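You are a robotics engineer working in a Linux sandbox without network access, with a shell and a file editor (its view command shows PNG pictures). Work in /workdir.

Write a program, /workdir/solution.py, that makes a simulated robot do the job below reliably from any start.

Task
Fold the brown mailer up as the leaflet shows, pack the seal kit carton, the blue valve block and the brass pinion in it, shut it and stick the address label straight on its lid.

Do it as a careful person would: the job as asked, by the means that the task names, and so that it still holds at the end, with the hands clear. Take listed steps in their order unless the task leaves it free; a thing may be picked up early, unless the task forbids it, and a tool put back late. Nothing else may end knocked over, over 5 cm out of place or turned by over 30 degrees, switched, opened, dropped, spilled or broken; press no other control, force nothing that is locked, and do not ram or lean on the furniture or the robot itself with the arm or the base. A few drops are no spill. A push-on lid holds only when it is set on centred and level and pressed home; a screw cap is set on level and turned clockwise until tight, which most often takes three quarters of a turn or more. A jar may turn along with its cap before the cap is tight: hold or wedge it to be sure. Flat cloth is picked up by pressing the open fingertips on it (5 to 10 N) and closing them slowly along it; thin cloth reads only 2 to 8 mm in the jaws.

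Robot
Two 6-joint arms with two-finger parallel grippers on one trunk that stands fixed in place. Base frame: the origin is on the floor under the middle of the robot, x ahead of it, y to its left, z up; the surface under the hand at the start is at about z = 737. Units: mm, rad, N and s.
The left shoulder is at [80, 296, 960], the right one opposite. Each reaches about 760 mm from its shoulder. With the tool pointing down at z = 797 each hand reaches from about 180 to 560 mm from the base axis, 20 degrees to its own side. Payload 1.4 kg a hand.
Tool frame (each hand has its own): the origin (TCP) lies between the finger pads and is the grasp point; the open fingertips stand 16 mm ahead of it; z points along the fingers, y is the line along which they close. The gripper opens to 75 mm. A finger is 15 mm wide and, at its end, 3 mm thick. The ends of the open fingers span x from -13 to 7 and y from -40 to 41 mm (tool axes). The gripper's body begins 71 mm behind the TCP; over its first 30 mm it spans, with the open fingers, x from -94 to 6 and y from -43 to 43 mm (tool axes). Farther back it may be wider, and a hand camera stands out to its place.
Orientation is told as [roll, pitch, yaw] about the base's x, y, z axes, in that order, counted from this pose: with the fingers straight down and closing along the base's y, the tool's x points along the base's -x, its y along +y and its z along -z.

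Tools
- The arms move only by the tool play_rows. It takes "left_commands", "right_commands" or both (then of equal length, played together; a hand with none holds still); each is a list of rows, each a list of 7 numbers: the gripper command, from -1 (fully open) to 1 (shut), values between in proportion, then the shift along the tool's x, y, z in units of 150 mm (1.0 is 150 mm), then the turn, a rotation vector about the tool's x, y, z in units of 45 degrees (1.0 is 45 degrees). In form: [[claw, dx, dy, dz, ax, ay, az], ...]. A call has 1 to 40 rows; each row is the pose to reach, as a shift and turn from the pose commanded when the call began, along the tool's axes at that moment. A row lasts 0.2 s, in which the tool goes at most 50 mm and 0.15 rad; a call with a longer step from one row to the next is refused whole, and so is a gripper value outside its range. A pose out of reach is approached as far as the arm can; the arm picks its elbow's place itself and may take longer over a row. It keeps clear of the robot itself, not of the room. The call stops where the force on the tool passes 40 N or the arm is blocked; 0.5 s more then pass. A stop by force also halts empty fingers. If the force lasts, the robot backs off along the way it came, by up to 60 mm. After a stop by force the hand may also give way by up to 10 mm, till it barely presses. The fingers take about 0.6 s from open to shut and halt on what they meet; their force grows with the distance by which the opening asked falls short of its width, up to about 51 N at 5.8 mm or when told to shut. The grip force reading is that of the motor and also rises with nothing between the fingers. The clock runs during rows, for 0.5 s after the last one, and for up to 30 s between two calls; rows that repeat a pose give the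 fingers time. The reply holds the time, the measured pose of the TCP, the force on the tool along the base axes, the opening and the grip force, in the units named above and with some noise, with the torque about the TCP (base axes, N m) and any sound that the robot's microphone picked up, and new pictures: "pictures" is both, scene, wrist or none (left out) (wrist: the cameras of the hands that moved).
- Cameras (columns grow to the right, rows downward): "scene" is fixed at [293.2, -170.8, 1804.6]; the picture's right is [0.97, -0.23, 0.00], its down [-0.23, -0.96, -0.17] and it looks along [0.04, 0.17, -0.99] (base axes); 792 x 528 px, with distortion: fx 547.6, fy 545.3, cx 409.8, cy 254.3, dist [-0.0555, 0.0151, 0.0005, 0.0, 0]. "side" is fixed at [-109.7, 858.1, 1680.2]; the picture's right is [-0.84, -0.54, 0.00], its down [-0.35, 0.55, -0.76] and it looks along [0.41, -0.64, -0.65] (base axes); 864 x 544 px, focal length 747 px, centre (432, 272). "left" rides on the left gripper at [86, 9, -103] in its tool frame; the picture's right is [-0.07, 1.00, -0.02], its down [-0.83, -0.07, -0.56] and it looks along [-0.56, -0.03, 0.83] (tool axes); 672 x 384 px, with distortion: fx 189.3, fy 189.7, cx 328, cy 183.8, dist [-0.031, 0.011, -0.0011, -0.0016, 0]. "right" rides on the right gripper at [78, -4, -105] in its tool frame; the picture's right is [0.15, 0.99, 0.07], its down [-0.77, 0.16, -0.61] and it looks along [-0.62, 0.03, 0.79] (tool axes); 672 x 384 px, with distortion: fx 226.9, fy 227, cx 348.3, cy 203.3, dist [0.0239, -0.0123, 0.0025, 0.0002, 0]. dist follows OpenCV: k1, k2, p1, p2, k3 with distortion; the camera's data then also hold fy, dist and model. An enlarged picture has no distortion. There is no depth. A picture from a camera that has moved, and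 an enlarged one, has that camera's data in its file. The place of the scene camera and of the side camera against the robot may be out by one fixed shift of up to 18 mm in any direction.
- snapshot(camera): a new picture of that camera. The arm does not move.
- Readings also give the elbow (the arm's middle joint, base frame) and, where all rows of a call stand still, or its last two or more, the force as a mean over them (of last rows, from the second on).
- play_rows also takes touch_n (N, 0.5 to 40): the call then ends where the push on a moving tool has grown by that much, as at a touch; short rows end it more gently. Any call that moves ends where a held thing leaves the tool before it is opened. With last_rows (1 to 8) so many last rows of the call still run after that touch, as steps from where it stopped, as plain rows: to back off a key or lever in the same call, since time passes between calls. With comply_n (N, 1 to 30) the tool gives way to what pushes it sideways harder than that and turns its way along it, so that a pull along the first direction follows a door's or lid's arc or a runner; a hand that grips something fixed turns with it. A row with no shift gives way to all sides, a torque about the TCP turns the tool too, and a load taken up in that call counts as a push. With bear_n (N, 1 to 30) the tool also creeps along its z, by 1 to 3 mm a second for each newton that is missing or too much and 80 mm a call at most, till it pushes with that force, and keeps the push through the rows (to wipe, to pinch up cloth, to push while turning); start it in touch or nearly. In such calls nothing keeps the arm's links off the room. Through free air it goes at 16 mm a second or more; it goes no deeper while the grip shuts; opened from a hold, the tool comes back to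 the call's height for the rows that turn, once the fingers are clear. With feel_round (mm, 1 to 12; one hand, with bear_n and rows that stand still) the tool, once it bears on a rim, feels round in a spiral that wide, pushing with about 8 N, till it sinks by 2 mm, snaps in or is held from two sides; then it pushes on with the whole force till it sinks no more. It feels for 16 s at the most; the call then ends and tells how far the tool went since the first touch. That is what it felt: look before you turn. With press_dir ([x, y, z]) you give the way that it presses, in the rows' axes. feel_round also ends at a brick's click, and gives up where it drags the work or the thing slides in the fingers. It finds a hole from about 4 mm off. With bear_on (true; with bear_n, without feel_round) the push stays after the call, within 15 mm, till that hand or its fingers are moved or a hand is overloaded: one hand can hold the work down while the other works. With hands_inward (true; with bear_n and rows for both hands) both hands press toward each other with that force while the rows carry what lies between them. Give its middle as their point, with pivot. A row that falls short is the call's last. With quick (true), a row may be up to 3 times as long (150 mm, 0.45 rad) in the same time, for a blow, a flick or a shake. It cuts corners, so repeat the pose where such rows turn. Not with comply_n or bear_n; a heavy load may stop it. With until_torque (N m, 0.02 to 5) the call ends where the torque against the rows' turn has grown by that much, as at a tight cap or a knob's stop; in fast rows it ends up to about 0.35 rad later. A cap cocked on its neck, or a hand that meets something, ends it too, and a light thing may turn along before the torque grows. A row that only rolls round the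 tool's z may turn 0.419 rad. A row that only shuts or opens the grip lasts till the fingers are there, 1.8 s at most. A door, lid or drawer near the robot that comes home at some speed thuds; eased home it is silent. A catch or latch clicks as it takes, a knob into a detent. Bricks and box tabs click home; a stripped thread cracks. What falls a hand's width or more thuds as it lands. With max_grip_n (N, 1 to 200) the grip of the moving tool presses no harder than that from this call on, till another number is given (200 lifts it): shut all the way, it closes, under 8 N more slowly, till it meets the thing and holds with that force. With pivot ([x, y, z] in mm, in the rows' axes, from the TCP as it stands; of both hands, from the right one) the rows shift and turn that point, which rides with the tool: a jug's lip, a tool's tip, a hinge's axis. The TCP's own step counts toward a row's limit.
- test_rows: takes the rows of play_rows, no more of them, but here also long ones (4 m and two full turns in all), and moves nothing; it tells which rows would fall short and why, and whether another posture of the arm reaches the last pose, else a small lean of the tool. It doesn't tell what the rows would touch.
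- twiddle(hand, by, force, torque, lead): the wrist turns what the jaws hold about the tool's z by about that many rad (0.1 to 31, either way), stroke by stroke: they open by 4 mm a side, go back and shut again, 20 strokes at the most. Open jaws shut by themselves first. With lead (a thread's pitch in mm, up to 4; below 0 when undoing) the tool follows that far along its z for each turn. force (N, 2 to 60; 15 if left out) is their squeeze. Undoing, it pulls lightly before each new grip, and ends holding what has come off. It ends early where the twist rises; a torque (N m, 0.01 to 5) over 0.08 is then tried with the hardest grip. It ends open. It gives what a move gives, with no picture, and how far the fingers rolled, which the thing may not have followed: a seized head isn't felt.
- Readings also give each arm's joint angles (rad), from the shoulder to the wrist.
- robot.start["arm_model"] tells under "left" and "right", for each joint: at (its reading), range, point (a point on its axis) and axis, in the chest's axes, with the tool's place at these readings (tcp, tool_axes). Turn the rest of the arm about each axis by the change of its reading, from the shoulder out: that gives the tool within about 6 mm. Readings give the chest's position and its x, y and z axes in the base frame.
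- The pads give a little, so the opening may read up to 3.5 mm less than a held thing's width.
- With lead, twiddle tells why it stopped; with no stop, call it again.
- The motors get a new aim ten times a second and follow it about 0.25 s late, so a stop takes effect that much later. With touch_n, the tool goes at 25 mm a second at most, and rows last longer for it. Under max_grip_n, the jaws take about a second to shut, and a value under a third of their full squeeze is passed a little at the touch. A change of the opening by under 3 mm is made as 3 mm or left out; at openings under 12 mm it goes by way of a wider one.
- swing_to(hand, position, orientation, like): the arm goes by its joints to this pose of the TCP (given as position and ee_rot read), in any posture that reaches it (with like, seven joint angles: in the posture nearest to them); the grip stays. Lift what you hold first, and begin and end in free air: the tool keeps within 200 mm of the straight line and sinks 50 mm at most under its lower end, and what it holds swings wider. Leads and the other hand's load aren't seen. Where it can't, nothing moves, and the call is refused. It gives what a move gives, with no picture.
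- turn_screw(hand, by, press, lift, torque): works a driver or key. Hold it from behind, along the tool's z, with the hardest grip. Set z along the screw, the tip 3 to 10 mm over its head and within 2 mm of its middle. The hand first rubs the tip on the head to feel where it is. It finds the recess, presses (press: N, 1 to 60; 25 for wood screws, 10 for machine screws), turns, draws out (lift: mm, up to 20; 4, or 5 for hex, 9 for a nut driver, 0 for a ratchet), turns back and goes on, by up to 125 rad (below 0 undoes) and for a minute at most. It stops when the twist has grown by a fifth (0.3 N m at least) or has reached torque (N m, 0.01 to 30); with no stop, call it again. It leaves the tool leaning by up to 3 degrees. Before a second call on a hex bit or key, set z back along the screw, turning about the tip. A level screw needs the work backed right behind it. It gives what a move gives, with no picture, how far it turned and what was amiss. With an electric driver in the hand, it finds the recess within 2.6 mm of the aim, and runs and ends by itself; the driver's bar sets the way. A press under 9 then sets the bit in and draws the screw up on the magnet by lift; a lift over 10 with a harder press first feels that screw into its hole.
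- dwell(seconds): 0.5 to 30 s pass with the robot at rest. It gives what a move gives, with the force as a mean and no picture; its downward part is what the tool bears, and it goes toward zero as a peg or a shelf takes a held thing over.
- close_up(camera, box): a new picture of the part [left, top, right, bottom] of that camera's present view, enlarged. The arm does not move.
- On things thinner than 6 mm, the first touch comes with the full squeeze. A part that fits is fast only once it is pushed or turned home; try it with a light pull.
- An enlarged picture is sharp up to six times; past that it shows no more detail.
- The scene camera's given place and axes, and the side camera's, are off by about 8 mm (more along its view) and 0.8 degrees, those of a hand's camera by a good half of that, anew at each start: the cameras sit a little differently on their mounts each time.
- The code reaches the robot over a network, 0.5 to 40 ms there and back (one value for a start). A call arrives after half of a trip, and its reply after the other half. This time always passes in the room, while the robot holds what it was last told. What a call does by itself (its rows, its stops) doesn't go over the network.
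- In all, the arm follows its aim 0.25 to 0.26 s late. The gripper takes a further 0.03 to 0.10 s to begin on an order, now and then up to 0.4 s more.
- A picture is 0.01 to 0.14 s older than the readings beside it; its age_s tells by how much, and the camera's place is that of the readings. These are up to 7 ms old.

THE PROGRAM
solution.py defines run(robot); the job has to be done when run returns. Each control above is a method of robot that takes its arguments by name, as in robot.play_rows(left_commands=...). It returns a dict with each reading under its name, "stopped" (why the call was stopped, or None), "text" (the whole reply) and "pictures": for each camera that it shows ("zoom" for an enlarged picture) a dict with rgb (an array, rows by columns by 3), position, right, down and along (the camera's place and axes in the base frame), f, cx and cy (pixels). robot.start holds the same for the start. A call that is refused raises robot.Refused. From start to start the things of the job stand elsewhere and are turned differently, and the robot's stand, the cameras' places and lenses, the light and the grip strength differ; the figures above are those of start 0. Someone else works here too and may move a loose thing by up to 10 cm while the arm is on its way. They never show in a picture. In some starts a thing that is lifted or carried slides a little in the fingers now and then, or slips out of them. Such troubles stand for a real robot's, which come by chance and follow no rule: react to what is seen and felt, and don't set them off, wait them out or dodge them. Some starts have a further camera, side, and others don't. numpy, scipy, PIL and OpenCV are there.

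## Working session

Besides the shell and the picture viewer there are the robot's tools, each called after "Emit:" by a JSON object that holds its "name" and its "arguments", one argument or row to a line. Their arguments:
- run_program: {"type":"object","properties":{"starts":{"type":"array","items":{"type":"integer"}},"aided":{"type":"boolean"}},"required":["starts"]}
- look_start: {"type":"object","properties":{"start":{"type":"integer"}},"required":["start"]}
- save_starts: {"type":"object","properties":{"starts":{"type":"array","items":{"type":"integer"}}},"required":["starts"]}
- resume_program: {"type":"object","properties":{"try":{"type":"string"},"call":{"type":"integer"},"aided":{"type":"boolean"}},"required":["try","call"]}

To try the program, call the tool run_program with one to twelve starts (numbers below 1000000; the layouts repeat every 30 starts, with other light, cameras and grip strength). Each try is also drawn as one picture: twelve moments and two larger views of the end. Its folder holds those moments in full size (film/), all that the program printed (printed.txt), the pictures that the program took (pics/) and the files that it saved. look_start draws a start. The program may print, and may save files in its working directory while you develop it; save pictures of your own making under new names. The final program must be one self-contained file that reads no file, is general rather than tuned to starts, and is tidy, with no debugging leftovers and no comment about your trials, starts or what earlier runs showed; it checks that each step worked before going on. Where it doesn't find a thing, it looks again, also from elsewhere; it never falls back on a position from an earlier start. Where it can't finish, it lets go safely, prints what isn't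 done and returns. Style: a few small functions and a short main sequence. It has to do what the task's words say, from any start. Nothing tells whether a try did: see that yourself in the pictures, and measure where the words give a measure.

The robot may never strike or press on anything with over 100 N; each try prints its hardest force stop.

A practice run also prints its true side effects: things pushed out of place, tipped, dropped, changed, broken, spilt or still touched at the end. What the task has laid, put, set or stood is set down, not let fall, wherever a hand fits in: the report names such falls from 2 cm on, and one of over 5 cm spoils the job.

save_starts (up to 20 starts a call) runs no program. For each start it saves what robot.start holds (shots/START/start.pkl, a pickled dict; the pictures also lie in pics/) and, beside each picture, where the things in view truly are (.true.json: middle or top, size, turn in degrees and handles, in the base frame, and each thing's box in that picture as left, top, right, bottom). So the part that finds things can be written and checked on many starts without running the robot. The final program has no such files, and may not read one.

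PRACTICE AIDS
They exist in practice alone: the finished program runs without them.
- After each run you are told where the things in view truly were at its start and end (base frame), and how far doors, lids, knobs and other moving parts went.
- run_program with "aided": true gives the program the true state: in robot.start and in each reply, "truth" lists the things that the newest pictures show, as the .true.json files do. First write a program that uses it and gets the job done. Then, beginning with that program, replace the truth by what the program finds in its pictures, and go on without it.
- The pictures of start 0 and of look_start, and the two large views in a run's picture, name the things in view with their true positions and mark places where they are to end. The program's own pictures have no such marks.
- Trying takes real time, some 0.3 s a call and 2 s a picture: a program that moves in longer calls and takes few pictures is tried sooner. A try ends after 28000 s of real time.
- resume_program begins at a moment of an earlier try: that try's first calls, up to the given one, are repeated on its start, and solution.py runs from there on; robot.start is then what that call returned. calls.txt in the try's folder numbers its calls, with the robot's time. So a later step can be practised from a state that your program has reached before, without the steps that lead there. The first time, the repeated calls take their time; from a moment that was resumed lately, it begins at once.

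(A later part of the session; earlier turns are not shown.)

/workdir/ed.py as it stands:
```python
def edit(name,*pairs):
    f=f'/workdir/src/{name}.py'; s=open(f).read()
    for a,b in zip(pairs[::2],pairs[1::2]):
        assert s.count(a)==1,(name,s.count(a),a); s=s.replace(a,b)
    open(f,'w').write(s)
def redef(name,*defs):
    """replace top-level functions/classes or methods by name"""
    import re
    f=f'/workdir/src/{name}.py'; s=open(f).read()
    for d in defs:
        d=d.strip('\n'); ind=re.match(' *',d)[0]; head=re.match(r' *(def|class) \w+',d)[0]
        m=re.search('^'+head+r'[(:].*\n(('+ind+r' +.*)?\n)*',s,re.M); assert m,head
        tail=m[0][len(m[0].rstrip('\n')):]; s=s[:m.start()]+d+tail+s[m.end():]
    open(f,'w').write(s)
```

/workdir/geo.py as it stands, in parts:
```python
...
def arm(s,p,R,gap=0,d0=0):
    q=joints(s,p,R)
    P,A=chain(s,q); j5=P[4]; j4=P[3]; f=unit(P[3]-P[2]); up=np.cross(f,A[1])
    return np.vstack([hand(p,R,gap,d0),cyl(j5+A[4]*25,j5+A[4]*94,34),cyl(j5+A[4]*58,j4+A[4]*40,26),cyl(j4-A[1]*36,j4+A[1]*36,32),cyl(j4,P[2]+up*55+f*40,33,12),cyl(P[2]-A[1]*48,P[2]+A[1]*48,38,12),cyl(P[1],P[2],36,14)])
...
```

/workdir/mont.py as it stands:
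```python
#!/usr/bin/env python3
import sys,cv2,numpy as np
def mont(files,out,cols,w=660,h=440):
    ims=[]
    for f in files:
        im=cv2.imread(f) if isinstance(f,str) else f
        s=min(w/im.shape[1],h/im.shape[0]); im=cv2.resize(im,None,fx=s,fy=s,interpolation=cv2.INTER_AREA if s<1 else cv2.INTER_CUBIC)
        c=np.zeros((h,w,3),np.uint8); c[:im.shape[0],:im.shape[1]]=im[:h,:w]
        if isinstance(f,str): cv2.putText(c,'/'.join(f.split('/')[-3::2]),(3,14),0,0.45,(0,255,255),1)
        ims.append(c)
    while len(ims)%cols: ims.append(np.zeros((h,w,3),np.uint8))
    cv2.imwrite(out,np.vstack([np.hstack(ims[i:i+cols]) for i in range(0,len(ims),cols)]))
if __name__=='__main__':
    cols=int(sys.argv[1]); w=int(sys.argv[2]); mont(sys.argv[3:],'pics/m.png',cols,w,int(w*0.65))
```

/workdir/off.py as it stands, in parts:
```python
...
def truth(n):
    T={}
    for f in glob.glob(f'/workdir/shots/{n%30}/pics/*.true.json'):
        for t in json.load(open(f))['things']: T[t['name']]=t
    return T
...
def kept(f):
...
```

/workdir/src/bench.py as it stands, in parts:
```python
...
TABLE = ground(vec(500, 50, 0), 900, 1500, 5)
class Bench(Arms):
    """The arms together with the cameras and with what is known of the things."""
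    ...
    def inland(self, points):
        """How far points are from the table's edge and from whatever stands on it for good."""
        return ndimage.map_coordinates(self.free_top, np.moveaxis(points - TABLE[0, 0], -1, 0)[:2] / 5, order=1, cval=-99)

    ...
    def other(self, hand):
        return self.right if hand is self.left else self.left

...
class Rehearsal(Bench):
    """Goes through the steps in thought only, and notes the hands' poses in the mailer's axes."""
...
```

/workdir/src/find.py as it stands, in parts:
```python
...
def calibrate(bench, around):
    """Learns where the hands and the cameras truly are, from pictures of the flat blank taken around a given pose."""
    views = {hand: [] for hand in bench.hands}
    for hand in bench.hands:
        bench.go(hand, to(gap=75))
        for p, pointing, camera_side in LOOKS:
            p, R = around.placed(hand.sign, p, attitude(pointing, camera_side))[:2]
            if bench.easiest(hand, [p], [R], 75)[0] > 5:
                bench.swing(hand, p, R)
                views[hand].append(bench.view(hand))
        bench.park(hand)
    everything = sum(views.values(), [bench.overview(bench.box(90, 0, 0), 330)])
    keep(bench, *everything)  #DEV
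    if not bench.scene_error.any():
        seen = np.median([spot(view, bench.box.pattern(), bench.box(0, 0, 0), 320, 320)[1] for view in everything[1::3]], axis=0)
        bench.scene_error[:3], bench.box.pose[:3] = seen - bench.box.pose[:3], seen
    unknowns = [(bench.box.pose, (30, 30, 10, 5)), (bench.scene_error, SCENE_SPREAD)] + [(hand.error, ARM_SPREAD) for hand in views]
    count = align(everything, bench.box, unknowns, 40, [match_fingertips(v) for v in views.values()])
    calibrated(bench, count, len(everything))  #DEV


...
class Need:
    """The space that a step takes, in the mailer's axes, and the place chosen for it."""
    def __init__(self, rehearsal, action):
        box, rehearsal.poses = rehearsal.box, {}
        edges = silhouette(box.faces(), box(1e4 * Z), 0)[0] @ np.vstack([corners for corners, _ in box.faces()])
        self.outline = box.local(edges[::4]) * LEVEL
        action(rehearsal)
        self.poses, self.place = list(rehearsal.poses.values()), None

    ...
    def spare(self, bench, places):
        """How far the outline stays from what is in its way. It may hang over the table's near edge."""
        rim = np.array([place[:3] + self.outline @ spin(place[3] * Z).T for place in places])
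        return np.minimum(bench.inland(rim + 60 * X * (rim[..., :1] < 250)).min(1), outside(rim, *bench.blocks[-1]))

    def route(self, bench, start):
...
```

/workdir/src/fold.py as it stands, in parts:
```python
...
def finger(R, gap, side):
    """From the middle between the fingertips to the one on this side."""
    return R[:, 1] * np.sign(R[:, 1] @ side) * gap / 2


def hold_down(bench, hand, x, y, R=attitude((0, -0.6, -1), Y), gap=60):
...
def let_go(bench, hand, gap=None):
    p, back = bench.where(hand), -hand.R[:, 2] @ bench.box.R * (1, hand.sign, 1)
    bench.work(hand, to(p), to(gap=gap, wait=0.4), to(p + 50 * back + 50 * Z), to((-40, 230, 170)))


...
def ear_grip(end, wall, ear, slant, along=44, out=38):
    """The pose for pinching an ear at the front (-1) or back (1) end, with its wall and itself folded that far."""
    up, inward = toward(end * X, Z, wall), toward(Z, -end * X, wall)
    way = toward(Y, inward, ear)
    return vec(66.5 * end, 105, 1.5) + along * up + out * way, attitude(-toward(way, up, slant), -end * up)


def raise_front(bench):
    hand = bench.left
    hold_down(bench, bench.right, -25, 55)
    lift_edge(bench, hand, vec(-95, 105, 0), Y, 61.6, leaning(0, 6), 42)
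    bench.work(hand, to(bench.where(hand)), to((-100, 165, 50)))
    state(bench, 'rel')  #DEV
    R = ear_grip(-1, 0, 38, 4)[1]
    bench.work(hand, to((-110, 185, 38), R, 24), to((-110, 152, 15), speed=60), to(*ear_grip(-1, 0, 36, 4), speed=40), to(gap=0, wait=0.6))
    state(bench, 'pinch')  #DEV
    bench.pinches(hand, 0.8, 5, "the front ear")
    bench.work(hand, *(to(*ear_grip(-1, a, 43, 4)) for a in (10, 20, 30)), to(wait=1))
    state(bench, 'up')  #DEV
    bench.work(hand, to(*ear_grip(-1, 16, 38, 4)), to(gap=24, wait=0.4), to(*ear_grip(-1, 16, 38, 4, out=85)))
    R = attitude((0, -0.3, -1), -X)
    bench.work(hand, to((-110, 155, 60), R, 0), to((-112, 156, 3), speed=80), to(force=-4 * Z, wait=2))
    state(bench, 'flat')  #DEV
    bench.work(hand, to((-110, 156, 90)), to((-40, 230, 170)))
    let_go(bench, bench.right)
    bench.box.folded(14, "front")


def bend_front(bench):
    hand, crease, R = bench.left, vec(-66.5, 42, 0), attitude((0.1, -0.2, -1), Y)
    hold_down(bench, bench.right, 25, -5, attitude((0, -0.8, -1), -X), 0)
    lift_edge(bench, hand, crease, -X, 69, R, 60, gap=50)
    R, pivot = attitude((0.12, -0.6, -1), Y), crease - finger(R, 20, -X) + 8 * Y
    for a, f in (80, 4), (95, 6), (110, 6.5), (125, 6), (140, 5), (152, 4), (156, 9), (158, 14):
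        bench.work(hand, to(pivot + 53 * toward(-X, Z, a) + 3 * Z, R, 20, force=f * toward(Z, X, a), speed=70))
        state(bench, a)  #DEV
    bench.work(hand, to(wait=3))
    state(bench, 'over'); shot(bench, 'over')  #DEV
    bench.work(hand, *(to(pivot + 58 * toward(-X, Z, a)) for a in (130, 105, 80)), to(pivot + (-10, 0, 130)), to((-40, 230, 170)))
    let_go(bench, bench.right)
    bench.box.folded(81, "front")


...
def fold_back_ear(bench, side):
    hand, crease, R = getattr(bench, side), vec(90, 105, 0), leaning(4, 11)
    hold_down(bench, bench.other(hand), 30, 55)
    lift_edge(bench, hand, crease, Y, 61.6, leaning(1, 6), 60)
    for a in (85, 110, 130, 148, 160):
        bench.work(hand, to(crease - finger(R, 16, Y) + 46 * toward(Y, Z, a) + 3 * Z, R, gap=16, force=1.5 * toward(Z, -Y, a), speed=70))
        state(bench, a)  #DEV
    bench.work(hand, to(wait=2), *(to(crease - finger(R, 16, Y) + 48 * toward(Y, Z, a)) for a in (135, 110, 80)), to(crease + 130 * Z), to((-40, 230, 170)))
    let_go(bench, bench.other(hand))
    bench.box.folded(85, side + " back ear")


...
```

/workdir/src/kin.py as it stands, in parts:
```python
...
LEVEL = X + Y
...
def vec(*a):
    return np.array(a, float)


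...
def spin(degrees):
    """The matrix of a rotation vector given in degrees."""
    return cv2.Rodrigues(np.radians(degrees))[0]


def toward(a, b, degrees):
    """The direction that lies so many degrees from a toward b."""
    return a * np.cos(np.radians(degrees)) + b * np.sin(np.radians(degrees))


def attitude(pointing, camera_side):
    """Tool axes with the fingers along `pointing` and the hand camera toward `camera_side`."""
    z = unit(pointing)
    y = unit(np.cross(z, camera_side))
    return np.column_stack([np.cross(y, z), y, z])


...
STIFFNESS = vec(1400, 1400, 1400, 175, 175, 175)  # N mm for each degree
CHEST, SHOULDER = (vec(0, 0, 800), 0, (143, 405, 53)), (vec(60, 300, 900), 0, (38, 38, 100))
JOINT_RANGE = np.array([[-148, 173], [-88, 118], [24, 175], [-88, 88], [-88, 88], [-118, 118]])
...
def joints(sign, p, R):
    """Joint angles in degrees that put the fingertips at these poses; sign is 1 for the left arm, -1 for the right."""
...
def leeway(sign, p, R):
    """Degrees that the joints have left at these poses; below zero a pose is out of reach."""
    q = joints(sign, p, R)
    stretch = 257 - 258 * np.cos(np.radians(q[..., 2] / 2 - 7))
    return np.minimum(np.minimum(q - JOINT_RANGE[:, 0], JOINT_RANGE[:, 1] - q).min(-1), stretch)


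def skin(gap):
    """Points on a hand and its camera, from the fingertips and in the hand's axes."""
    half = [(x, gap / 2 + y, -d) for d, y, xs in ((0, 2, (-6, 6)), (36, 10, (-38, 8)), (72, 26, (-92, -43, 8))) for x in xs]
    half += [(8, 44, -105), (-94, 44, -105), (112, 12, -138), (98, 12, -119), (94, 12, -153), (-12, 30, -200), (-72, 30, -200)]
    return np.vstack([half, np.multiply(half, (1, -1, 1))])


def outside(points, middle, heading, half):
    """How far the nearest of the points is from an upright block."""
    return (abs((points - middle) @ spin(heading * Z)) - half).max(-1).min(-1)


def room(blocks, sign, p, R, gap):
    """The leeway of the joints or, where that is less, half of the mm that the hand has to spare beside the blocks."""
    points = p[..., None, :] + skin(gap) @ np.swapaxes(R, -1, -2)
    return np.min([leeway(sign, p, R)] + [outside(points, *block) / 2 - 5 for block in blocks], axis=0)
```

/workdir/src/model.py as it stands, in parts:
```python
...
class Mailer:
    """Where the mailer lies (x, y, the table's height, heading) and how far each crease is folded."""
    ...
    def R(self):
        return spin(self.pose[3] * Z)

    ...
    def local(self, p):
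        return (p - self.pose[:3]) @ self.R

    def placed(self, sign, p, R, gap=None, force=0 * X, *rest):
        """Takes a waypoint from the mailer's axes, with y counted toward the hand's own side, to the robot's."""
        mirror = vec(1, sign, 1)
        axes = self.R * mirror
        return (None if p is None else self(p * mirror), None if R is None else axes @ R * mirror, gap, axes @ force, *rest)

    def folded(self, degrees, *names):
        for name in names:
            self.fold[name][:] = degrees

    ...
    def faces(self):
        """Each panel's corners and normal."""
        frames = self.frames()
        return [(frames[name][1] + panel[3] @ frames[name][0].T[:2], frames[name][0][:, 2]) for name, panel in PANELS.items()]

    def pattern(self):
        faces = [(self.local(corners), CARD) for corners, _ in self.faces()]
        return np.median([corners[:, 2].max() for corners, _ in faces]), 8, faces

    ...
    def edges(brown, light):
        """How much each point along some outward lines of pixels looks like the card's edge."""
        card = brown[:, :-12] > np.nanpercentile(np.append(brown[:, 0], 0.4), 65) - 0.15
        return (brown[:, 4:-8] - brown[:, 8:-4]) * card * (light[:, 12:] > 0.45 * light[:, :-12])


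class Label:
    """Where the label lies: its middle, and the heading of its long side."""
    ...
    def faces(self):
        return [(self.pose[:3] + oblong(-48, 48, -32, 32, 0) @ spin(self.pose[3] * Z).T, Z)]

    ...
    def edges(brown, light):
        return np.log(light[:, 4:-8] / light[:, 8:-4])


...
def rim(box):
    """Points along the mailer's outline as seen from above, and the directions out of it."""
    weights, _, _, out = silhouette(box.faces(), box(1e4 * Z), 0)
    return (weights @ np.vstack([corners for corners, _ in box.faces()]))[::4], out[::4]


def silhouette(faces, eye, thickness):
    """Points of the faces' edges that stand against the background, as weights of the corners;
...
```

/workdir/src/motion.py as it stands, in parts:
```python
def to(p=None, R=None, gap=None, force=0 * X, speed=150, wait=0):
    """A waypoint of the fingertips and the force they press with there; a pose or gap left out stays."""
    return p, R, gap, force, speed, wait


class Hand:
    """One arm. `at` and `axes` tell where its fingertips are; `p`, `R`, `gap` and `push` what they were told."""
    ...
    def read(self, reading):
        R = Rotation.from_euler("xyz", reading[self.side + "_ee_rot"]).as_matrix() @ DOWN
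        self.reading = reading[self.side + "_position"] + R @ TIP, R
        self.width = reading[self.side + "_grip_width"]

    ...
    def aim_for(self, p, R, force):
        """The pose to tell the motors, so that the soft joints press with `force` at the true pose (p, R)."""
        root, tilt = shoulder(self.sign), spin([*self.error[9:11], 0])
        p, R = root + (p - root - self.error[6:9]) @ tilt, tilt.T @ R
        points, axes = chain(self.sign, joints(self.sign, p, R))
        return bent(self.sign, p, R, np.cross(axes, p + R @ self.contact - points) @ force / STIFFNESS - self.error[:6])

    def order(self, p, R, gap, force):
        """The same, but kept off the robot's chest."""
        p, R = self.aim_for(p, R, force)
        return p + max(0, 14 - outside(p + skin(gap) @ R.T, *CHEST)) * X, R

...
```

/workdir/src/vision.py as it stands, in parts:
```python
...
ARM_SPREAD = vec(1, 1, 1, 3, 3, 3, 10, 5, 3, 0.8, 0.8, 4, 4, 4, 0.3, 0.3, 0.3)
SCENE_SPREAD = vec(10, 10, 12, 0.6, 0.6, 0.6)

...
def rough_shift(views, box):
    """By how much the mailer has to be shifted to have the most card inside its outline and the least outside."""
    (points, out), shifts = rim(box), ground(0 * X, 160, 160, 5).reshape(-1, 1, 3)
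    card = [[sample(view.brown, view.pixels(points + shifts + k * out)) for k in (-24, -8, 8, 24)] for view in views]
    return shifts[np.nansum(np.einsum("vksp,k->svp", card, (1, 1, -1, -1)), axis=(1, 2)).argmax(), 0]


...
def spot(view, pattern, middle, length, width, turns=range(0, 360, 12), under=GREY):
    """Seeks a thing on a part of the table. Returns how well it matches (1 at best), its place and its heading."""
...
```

View /workdir/pics/m.png

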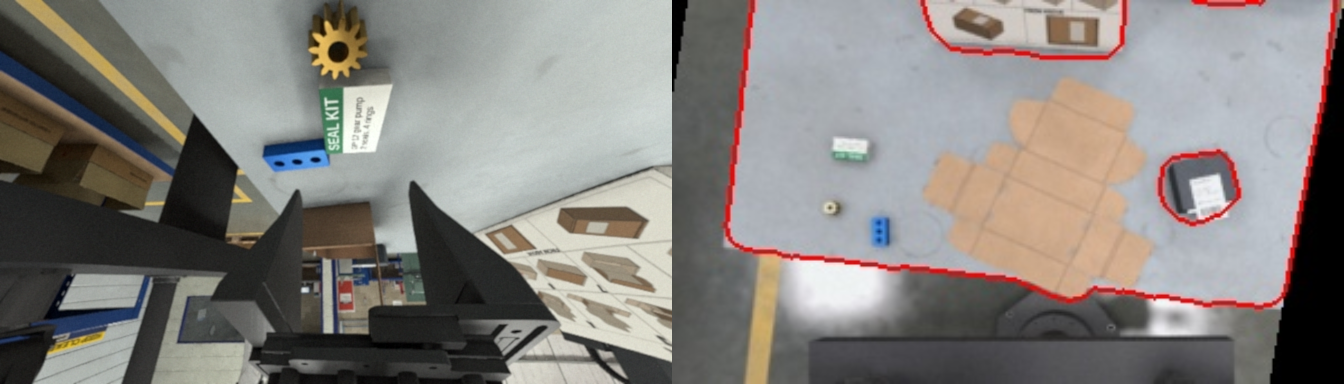

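```bash
cd /workdir && ./lg 070_start24 bend end | tail -n 4; ./lg 070_start2 bend end | tail -n 4; ./lg 070_start7 rollL end | tail -n 6; ./mont.py 3 520 $(ls runs/070_start24/s*.jpg | tail -n 1) $(ls runs/070_start2/s*.jpg | tail -n 1) $(ls runs/070_start7/s*.jpg | tail -n 1); ./lg 070_start24 layout end | grep -E 'loc|==' | cut -c1-50 | tr '\n' ';'; ./lg 070_start18 layout bend | grep -E 'loc|drag' | head -n 12
```

```text
[hold] 315 l=(-358,454,213 e -1,-0,2 w0 F-0.2,0,1.5 N2) r=(21,-1,-6 e 4,6,9 w0 F0.5,0.6,-16.7 N17)
EXC Failed("stopped in row 8 (left hand): the arm was blocked (arm near the robot's body); the commanded pose is now the measured one") ['carry_out:1414', 'bend_front:905
[exc] 320 l=(-118,41,5 e 0,0,0 w50 F0.0,0.0,0.0 N1) r=(23,4,0 e 0,0,0 w0 F0.0,0.0,0.0 N1)

[hold] 353 l=(-598,355,213 e 2,-3,1 w0 F0.2,-0.3,0.8 N2) r=(25,-3,-1 e -0,8,4 w0 F-1.6,1.4,-19.6 N16)
EXC Failed("stopped in row 5 (left hand): the arm was blocked (arm near the robot's body); the commanded pose is now the measured one") ['carry_out:1414', 'bend_front:905
[exc] 357 l=(-119,42,44 e 0,0,0 w50 F0.0,0.0,0.0 N1) r=(24,4,4 e 0,0,0 w0 F0.0,0.0,0.0 N2)

[36] 307 l=(72,103,55 e 3,3,-1 w2 F3.1,0.2,-7.8 N10) BW=34
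[pinch] 312 r=(77,-106,56 e -2,-0,-2 w2 F0,0.4,-6.7 N4) RBE=88
[91] 318 l=(-37,228,171 e -3,2,-1 w30 F-1.1,-0.1,1.1 N4) r=(26,-106,40 e 2,-0,-1 w2 F4.3,1.1,-10.1 N11) BW=89
EXC Failed('a pose was out of reach') ['carry_out:1414', 'first_side:1034', 'finish_side:1023', 'roll_side:986', 'tip_box:975', 'go:243', 'move:223', 'play:233', 'note:21
[exc] 319 l=(-37,228,171 e 0,0,0 w30 F0.0,0.0,0.0 N3) r=(25,-107,40 e 0,0,0 w2 F0.0,0.0,0.0 N10) box=356,-34,736,-12,1
right hand out of reach, approached as far as the arm can: row 1 (row 1: the arm would meet the robot's body; short by 5.0 mm and 0.052 rad)
== layout call 47; loc k3 0.79 [429. 67. 75.] err [0.2 0.1 0. ]; loc k4 0.09 [352. 81. 35.] err [-77.2 21.2 -31.5]; loc k5 0.77 [429. 60. 67.] err [0.2 0.6 0.7]; loc k6 0.08 [342. 99. 23.] err [-71.2 35.2 -31.9]; loc k7 0.76 [414. 65. 56.] err [0.7 0.5 0.2]; loc k8 0.05 [340. 66. 14.] err [-31.4 -2.7 -17.7]; loc k9 0.81 [372. 69. 31.] err [0.8 -0.2 0. ]; loc k10 0.05 [345. 76. -7.] err [-6. 4.9 -17. ]; loc k11 0.86 [351. 70. 10.] err [0.4 -0.2 0. ]; loc k12 0.88 [348. 77. -6.] err [0.2 0.1 0.7];== front call 144; loc k14 0.91 [348. 78. -13.] err [-0. -0.6 0.1]; loc k15 0.92 [344. 80. -17.] err [0.5 -0.6 -0.6]; loc k16 0.89 [343. 80. -18.] err [0.1 -0.2 -0.7]; loc k17 0.79 [343. 80. -18.] err [0.5 -0.4 0.3] F;== bend call 191; loc k18 0.87 [348. 79. -6.] err [0.6 -0.6 0. ] F=; loc k19 0.88 [351. 79. -1.] err [0.1 -0.8 0.2] F=;EXC Failed("stopped in row 8 (left hand): the arm ; loc k4 0.91 [470. -157. 76.] err [-0.1 0. -0. ]
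[drag] 106 l=(243,43,-0 e 2,-9,1 w0 F2.5,0.1,-8.9 N11) r=(-39,77,2 e 7,12,0 w0 F2.1,4.3,-7.3 N8) box=439,-81,739,47,0
[drag] 108 l=(247,42,-1 e -1,-33,1 w0 F0.8,-2.6,-11.5 N15) r=(-32,91,2 e 11,11,1 w0 F2.8,4.3,-8.3 N9) box=435,-76,739,45,0
 loc k5 0.05 [435. -64. 29.] err [0.8 9.4 -16.6]
 loc k6 0.90 [434. -74. 45.] err [-0.1 -0.6 -0.1]
[drag] 124 l=(157,185,-0 e 6,-1,-1 w0 F3.7,0.3,-7.7 N12) r=(-38,-9,1 e -3,0,0 w0 F-1.5,2.9,-6.9 N8) box=406,9,739,10,0
[drag] 127 l=(163,184,-0 e 7,-1,-0 w0 F3.8,0.1,-7.7 N11) r=(-41,-6,1 e -7,-7,1 w0 F-2.6,1.9,-5.4 N8) box=406,11,739,9,0
 loc k7 0.93 [404. 13. 9.] err [-0. -0.4 -0.4]
[drag] 140 l=(41,162,-0 e 6,1,-0 w0 F3.4,1.4,-7.9 N10) r=(-14,-116,0 e -11,5,-1 w0 F-3.2,2.7,-8.4 N10) box=405,31,739,1,0
[drag] 143 l=(48,164,-0 e 4,-4,-0 w0 F3.2,0.6,-8.7 N8) r=(-21,-111,0 e -19,2,-1 w0 F-3.9,2.3,-7.5 N10) box=404,35,739,-2,0
 loc k8 0.95 [403. 36. -1.] err [0.9 -0.5 0.2]
 loc k10 0.94 [406. 36. -2.] err [-0.2 0.2 -0.3] F=14
```

View /workdir/pics/m.png

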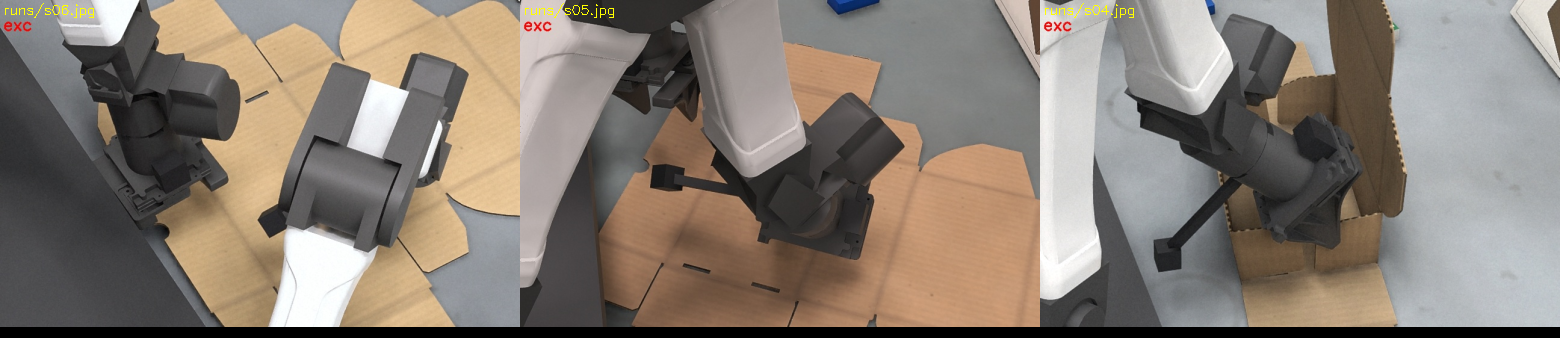

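```bash
cd /workdir && python3 - <<'E'
exec(open('/workdir/off.py').read())
C=[]
for n in sorted(map(int,os.listdir('shots'))):
    s=pickle.load(open(f'shots/{n}/start.pkl','rb'))
    for side in 'left','right':
        h=Hand(side,s); p,R=h.reading; c=s['pictures'][side]; C.append([n,*((c['position']-p)@R),np.degrees(np.arcsin(-c['along']@R[:,0]))])
        if n in(0,2,7,18,24): print(side,np.array(C[-1]))
print(np.percentile(C,(0,5,50,95,100),axis=0))
E
grep -n "" runs/070_start24/calls.txt | tail -n 3 | cut -c1-600
```

```text
left [   0.    87.7    8.9 -117.7   34. ]
right [   0.    78.8   -4.1 -119.6   37.9]
left [   2.    88.     6.5 -118.1   38.4]
right [   2.    83.9  -13.9 -120.9   41.1]
left [   7.    85.4    5.9 -117.9   32.5]
right [   7.    83.5  -12.1 -118.1   36.8]
left [  18.    83.6    9.1 -117.8   37.1]
right [  18.    89.7   -3.5 -121.5   41.5]
left [  24.    81.    13.4 -120.6   42.9]
right [  24.    86.4   -5.2 -120.3   38.8]
[[   0.    76.1  -14.4 -122.5   32.5]
 [   3.    78.1  -12.6 -122.2   33.1]
 [  29.5   83.5   -0.3 -119.    37.4]
 [  58.    88.4   12.3 -116.3   41.5]
 [  81.    91.    13.9 -115.7   42.9]]
216:216 317.3 s swing_to
217:217 319.5 s play_rows
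218:218 319.5 s close_up
```

```bash
cd /workdir && python3 - <<'E'
exec(open('/workdir/off.py').read())
np.set_printoptions(precision=0,suppress=True,linewidth=200)
D=pickle.load(open('runs/069_start0/d.pkl','rb'))
lens=vec(87.7,8.9,-117.7)
def skin(gap,cam):
    half = [(x, gap / 2 + y, -d) for d, y, xs in ((0, 2, (-6, 6)), (36, 10, (-38, 8)), (72, 26, (-92, -43, 8))) for x in xs]
    half += [(8, 44, -105), (-94, 44, -105), (-12, 30, -200), (-72, 30, -200)]
    return np.vstack([half, np.multiply(half, (1, -1, 1)),lens+cam,lens+cam*(1,-1,1)])
for cam in vec((24,12,-20),(10,12,-1),(6,12,-35)),vec((9,0,-13)),vec((12,0,-18)),vec((16,6,-17),(8,6,-6)):
  B=[CHEST,SHOULDER]; rows=[]; free=[]
  for P,R,gap,t in D:
    m=re.search(r'rows? (\d+)',t); f=lambda p:np.min([outside((skin(gap,cam)@R.T+p)[:,None],*b) for b in B],axis=0)
    if not m: free.append(min(f(p).min() for p in P)); continue
    k=int(m[1])-1; p=P[k]+.75*X
    if k>2 and abs((p+R@lens)[1]-300)>70: d=f(p); rows.append((d.min(),d.argmin()%11 if d.argmin()<22 else 11,d[:22].min(),gap))
  rows=np.array(rows); print(np.sort(free)[:8],np.percentile(rows[(rows[:,1]==11)&(rows[:,2]>24),0],(0,10,50,90,100)))
for i in range(11): print(i,rows[rows[:,1]==i][:,0])
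E
```

```text
[-7. -5.  4.  5.  6.  6.  7.  7.] [ 4.  7. 12. 23. 33.]
[ 8. 13. 13. 14. 14. 15. 15. 16.] [11. 16. 29. 33. 39.]
[ 8.  9. 12. 13. 14. 17. 17. 18.] [11. 16. 25. 30. 41.]
[ 3.  5.  8.  9.  9.  9. 11. 11.] [ 9. 12. 21. 24. 34.]
0 []
1 [22. 20. 20. 17. 23. 20.]
2 [19.]
3 [16. 18. 16. 17. 18. 17. 17. 16. 18.]
4 [20.]
5 []
6 [25. 16. 15. 18. 17. 14. 14. 15. 18. 18. 17. 20. 18. 19. 18. 18.]
7 [15. 21. 25. 10. 17. 16. 36.]
8 [11.]
9 [18.]
10 [26.]
```

```bash
cd /workdir && cat >> off.py <<'E'
def ck(run,stage):
    import zlib
    d=pickle.loads(zlib.decompress(open(f'/workdir/runs/{run}/ck_{stage}.pkl','rb').read())); H=[]
    for s in d['hands']: h=object.__new__(Hand); h.__dict__.update(s); H.append(h)
    return H,d['rest']
E
python3 - <<'E'
exec(open('/workdir/geo.py').read()); exec(open('/workdir/off.py').read())
def show(h,box,w):
    p,R,gap,f=box.placed(h.sign,*w)[:4]
    for P,Q in (p,R),h.aim_for(p,R,f),h.order(p,R,gap,f):
        S=skin(gap)@Q.T+P; d=outside(S[:,None],*CHEST); a=arm(h.sign,P,Q,gap); e=np.linalg.norm(np.maximum(0,np.maximum(vec(-100,-390,760)-a,a-vec(143,390,853))),axis=1)
        print(round(d.min()),skin(gap)[d.argmin()],S[d.argmin()],round(e.min()),a[e.argmin()],joints(h.sign,P,Q))
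H,r=ck('070_start7','rollL'); box=kept(sorted(glob.glob('runs/070_start7/k*.pkl'))[-1])['box']; print(box.pose)
show(H[1],box,to(*ear_grip(1,91,88,45,38,38),0,-6*Z))
p,R=ear_grip(1,91,88,45,38,38); t=spin(-6*X); e=vec(0,110,0); show(H[1],box,to(e+t@(p-e),t@R,0,-6*Z))
H,r=ck('070_start24','bend'); box=Mailer(351,79,744.5,-1); R=attitude((0.1, -0.2, -1), Y)
show(H[0],box,to(vec(-143.5,42,-3)-finger(R,50,-X),R,50,-5*Z))
H,r=ck('070_start2','bend'); box=Mailer(351,-58,745,-29)
show(H[0],box,to(vec(-143.5,42,33)-finger(R,50,-X),R,50,0*Z))
E
```

```text
[353.1 -36.2 735.4 -11.3]
40 [ 112.  -12. -138.] [ 182.9 -129.1  789.5] 39 [ 181.9 -128.9  809.8] [ 40.6  17.  147.3 -18.  -33.4  39.5]
17 [ 112.  -12. -138.] [ 160.3 -132.9  787.1] 18 [ 160.6 -132.8  807.4] [ 42.2  17.3 149.3 -16.2 -31.7  41.8]
17 [ 112.  -12. -138.] [ 160.3 -132.9  787.1] 18 [ 160.6 -132.8  807.4] [ 42.2  17.3 149.3 -16.2 -31.7  41.8]
39 [ 112.  -12. -138.] [ 181.8 -134.6  787.7] 37 [ 180.4 -136.5  807.9] [ 37.7  15.3 152.4 -26.1 -28.6  39.4]
14 [ 112.  -12. -138.] [ 157.2 -140.7  784.9] 14 [ 157.3 -142.4  805.2] [ 39.2  15.5 154.5 -23.8 -27.5  41.4]
14 [ 112.  -12. -138.] [ 157.2 -140.7  784.9] 14 [ 157.3 -142.4  805.2] [ 39.2  15.5 154.5 -23.8 -27.5  41.4]
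29 [-92. -51. -72.] [172.2  47.9 827. ] 28 [171.2  47.9 837.2] [-49.7  14.9 146.4   6.5  -3.2  41.5]
15 [-92. -51. -72.] [158.3  49.5 826.3] 15 [157.6  49.6 836.5] [-51.2  14.4 148.4   5.3  -4.8  40.4]
15 [-92. -51. -72.] [158.3  49.5 826.3] 15 [157.6  49.6 836.5] [-51.2  14.4 148.4   5.3  -4.8  40.4]
36 [-92. -51. -72.] [178.6  -1.5 863.5] 36 [178.3  -4.1 862.1] [-54.   21.8 123.   25.2  -7.8  64.9]
15 [-92. -51. -72.] [156.4  -0.7 867.8] 19 [156.3  -3.3 866.3] [-57.2  17.9 127.7  23.1  -7.1  59.7]
15 [-92. -51. -72.] [156.4  -0.7 867.8] 19 [156.3  -3.3 866.3] [-57.2  17.9 127.7  23.1  -7.1  59.7]
```

```bash
cd /workdir && python3 - <<'E'
from ed import *
edit('kin','(143, 405, 53)','(153, 410, 61)','(112, 12, -138), (98, 12, -119), (94, 12, -153)','(108, 12, -138), (96, 12, -122), (94, 12, -153)','(38, 38, 100)','(45, 45, 100)')
edit('motion','max(0, 14 - outside','max(0, 11 - outside')
edit('vision','SCENE_SPREAD = vec(10, 10, 12,','SCENE_SPREAD = vec(25, 25, 15,')
edit('find','''    if not bench.scene_error.any():
        seen = np.median([spot(view, bench.box.pattern(), bench.box(0, 0, 0), 320, 320)[1] for view in everything[1::3]], axis=0)
        bench.scene_error[:3], bench.box.pose[:3] = seen - bench.box.pose[:3], seen
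''','''    if not bench.scene_error.any():
        bench.scene_error[:3] = rough_shift(everything[1:], bench.box)
        bench.box.pose[:3] += bench.scene_error[:3]
''','''        edges = silhouette(box.faces(), box(1e4 * Z), 0)[0] @ np.vstack([corners for corners, _ in box.faces()])
        self.outline = box.local(edges[::4]) * LEVEL
''','''        self.outline = box.local(rim(box)[0]) * LEVEL
''','''        rim = np.array([place[:3] + self.outline @ spin(place[3] * Z).T for place in places])
        return np.minimum(bench.inland(rim + 60 * X * (rim[..., :1] < 250)).min(1), outside(rim, *bench.blocks[-1]))
''','''        spokes = np.array([self.outline @ spin(heading * Z).T for heading in places[:, 3]])
        edge, overhang = places[:, None, :3] + spokes, 0.3 * (67 - spokes[..., 0]).clip(0)
        return np.minimum((bench.inland(edge) + overhang).min(1), outside(edge, *bench.blocks[-1]))
''')
edit('fold','''def raise_front(bench):
    hand = bench.left
    hold_down(bench, bench.right, -25, 55)''','''def raise_front(bench, side):
    hand = getattr(bench, side)
    hold_down(bench, bench.other(hand), -25, 55)''','''    let_go(bench, bench.right)
    bench.box.folded(14''','''    let_go(bench, bench.other(hand))
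    bench.box.folded(14''','''def bend_front(bench):
    hand, crease, R = bench.left, vec(-66.5, 42, 0), attitude((0.1, -0.2, -1), Y)
    hold_down(bench, bench.right, 25, -5,''','''def bend_front(bench, side, y):
    hand, crease, R = getattr(bench, side), vec(-66.5, y, 0), attitude((0.1, -0.2, -1), Y)
    hold_down(bench, bench.other(hand), 25, 37 - y,''','''    let_go(bench, bench.right)
    bench.box.folded(81''','''    let_go(bench, bench.other(hand))
    bench.box.folded(81''')
E
cat > var.py <<'E'
exec(open('/workdir/off.py').read())
import traceback
state=shot=keep=lambda *a,**k:0
class Rb: start=pickle.load(open('/workdir/shots/0/start.pkl','rb'))
B=Bench(Rb); B.label=Label(400,-400,815,0)
_play=Rehearsal.play; TAG={}
def play(s,steps,**k):
    old=dict(s.poses); _play(s,steps,**k); tag='>'.join(f'{f.name}:{f.lineno}' for f in traceback.extract_stack() if f.filename in('fold','shut','label','pack') and f.name not in('first_side','finish_side','second_side'))
    for key,v in s.poses.items():
        if old.get(key) is not v: TAG[id(v)]=tag; KEEP.append(v)
KEEP=[]; Rehearsal.play=play
def why(need,place):
    R=spin(place[3]*Z); out=[]
    for v in need.poses:
        s,p,A,g=v; P,Q=place[:3]+R@p,R@A; q=joints(s,P,Q); j=np.minimum(q-JOINT_RANGE[:,0],JOINT_RANGE[:,1]-q); l=leeway(s,P,Q)
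        out.append((l,'LR'[s<0]+('far' if l<j.min()-.01 else f'J{j.argmin()+1}'),TAG[id(v)]))
        for n,b in zip(('chest','sh','feeder'),B.blocks): out.append((outside(P+skin(g)@Q.T,*b)/2-5,'LR'[s<0]+n,TAG[id(v)]))
    out.sort(); seen={}
    for v,k,t in out:
        if v<out[0][0]+4: seen.setdefault(k,f'{k}={v:.0f}@{t}')
    return ' '.join(seen.values())
def hands(need,places):
    o,R=places[:,:3],np.array([spin(h*Z) for h in places[:,3]])
    return np.min([room(B.blocks,s,o+R@p,R@A,g) for s,p,A,g in need.poses],axis=0)
def layout(n):
    T=truth(n); top=pickle.load(open('/workdir/tops.pkl','rb'))[n]; full=np.zeros(top.shape,np.uint8)
    cv2.fillConvexPoly(full,cv2.convexHull(cv2.findNonZero(top.astype(np.uint8))),1)
    top=top|(full>0)&((TABLE[...,0]<590)|(abs(TABLE[...,1])>380)); B.free_top=5*(ndimage.distance_transform_edt(top)-ndimage.distance_transform_edt(~top))
    L=T['address label']; h=L['yaw']+90; B.blocks=[CHEST,SHOULDER,(vec(*L['centre'])+23*toward(X,Y,h)-75*Z,h,(71,60,75))]
    return T['brown mailer']['centre'][2]-1.5
E
cat > t4.py <<'E'
exec(open('/workdir/var.py').read())
acts=dict(front=partial(raise_front,side='left'),bend42=partial(bend_front,side='left',y=42),bend80=partial(bend_front,side='left',y=80),ear=partial(fold_front_ear,side='left'),bear=partial(fold_back_ear,side='left'),first=first_side,second=second_side,shut=shut_lid)
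for k,a in acts.items():
    need=Need(Rehearsal(B),a); print('##',k,len(need.poses))
    for x in (300,330,360,400,440,470):
        P=np.array([(x,y,740,h) for y in range(-160,161,20) for h in range(-30,31,10)],float); r=hands(need,P); i=r.argmax(); j=len(P)//2
        print(x,'best',P[i,[1,3]].astype(int),round(r[i]),'| y0 h0:',why(need,P[j]))
E
python3 t4.py
```

```text
## front 87
300 best [160 -10] -9 | y0 h0: Lchest=-27@raise_front:58
330 best [-140  -20] 5 | y0 h0: Lchest=-24@raise_front:58
360 best [-100  -20] 16 | y0 h0: Lchest=-15@raise_front:58
400 best [-80 -10] 20 | y0 h0: Lchest=5@raise_front:58
440 best [-20   0] 23 | y0 h0: LJ4=22@raise_front:67 Lchest=25@raise_front:58 RJ4=25@raise_front:68>let_go:22
470 best [-20   0] 19 | y0 h0: LJ4=18@raise_front:67
## bend42 83
300 best [-160  -30] -18 | y0 h0: Lchest=-24@bend_front:75>lift_edge:31
330 best [-160  -30] -3 | y0 h0: Lchest=-9@bend_front:75>lift_edge:31
360 best [-160  -30] 11 | y0 h0: Lchest=6@bend_front:75>lift_edge:31
400 best [-120  -20] 25 | y0 h0: Lchest=24@bend_front:75>lift_edge:29 RJ4=25@bend_front:83>let_go:22
440 best [-60 -10] 25 | y0 h0: RJ4=22@bend_front:83>let_go:22
470 best [-60 -10] 24 | y0 h0: Rfar=12@bend_front:74>hold_down:15
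## bend80 79
300 best [-160  -30] -9 | y0 h0: Lchest=-24@bend_front:75>lift_edge:31
330 best [-160  -30] 6 | y0 h0: Lchest=-9@bend_front:75>lift_edge:31
360 best [-160  -30] 19 | y0 h0: Lchest=6@bend_front:75>lift_edge:31
400 best [-60 -10] 26 | y0 h0: Lchest=24@bend_front:75>lift_edge:29 RJ4=25@bend_front:83>let_go:22
440 best [-60 -10] 25 | y0 h0: Rfar=20@bend_front:74>hold_down:15 RJ4=22@bend_front:83>let_go:22
470 best [-60 -10] 24 | y0 h0: Rfar=7@bend_front:74>hold_down:15
## ear 48
300 best [160  10] -6 | y0 h0: Rchest=-7@fold_front_ear:105
330 best [-100    0] 8 | y0 h0: Rchest=8@fold_front_ear:105
360 best [-40   0] 23 | y0 h0: Rchest=23@fold_front_ear:105 Lchest=25@fold_front_ear:100
400 best [0 0] 34 | y0 h0: LJ4=34@fold_front_ear:105 RJ4=34@fold_front_ear:106>let_go:22 LJ3=36@fold_front_ear:101
440 best [0 0] 32 | y0 h0: LJ4=32@fold_front_ear:105 RJ4=32@fold_front_ear:106>let_go:22
470 best [0 0] 31 | y0 h0: LJ4=31@fold_front_ear:105 RJ4=31@fold_front_ear:106>let_go:22
## bear 71
300 best [160   0] 23 | y0 h0: Lsh=14@fold_back_ear:117
330 best [20  0] 29 | y0 h0: RJ4=27@fold_back_ear:118>let_go:22 Lsh=29@fold_back_ear:117 LJ4=29@fold_back_ear:113>lift_edge:29
360 best [80  0] 27 | y0 h0: LJ4=25@fold_back_ear:113>lift_edge:29 RJ4=28@fold_back_ear:118>let_go:22
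400 best [80 10] 23 | y0 h0: Lfar=12@fold_back_ear:113>lift_edge:29
440 best [40 10] 14 | y0 h0: LJ3=-9@fold_back_ear:113>lift_edge:29
470 best [40 10] 0 | y0 h0: LJ3=-9@fold_back_ear:113>lift_edge:29
## first 214
300 best [-160  -10] -29 | y0 h0: Lchest=-35@press_tabs:176
330 best [-160  -10] -14 | y0 h0: Lchest=-26@press_tabs:176
360 best [-40 -10] 1 | y0 h0: Lchest=-12@press_tabs:176
400 best [100 -20] 3 | y0 h0: RJ4=-9@raise_back:127 RJ3=-9@raise_back:127
440 best [-160  -30] -9 | y0 h0: LJ3=-9@raise_back:126 RJ3=-9@raise_back:127
470 best [-160  -30] -9 | y0 h0: LJ3=-9@raise_back:126 RJ3=-9@raise_back:126
## second 164
300 best [-160   10] -33 | y0 h0: Rchest=-35@press_tabs:176
330 best [-160   10] -18 | y0 h0: Rchest=-26@press_tabs:176
360 best [-160   10] -3 | y0 h0: Rchest=-12@press_tabs:176
400 best [-120   10] 17 | y0 h0: Rchest=8@press_tabs:176
440 best [-40   0] 28 | y0 h0: Rchest=28@press_tabs:176 RJ4=32@roll_side:157>lift_edge:29
470 best [-100  -10] 31 | y0 h0: RJ4=27@roll_side:157>lift_edge:29
## shut 239
300 best [-120  -10] -6 | y0 h0: LJ4=-20@shut_lid:112>press_shut:90
330 best [-100  -10] 2 | y0 h0: LJ4=-9@shut_lid:112>press_shut:90
360 best [-140  -20] 9 | y0 h0: LJ4=-1@shut_lid:107>crease_tuck:42
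400 best [-80 -10] 11 | y0 h0: LJ4=5@shut_lid:107>crease_tuck:42
440 best [0 0] 11 | y0 h0: LJ4=11@shut_lid:107>crease_tuck:42 RJ6=13@shut_lid:109>fold_wing:32 LJ6=13@shut_lid:106>fold_wing:34
470 best [0 0] 11 | y0 h0: Rfar=11@shut_lid:111>tuck_in:71 RJ6=14@shut_lid:109>fold_wing:32 LJ6=14@shut_lid:106>fold_wing:34
```

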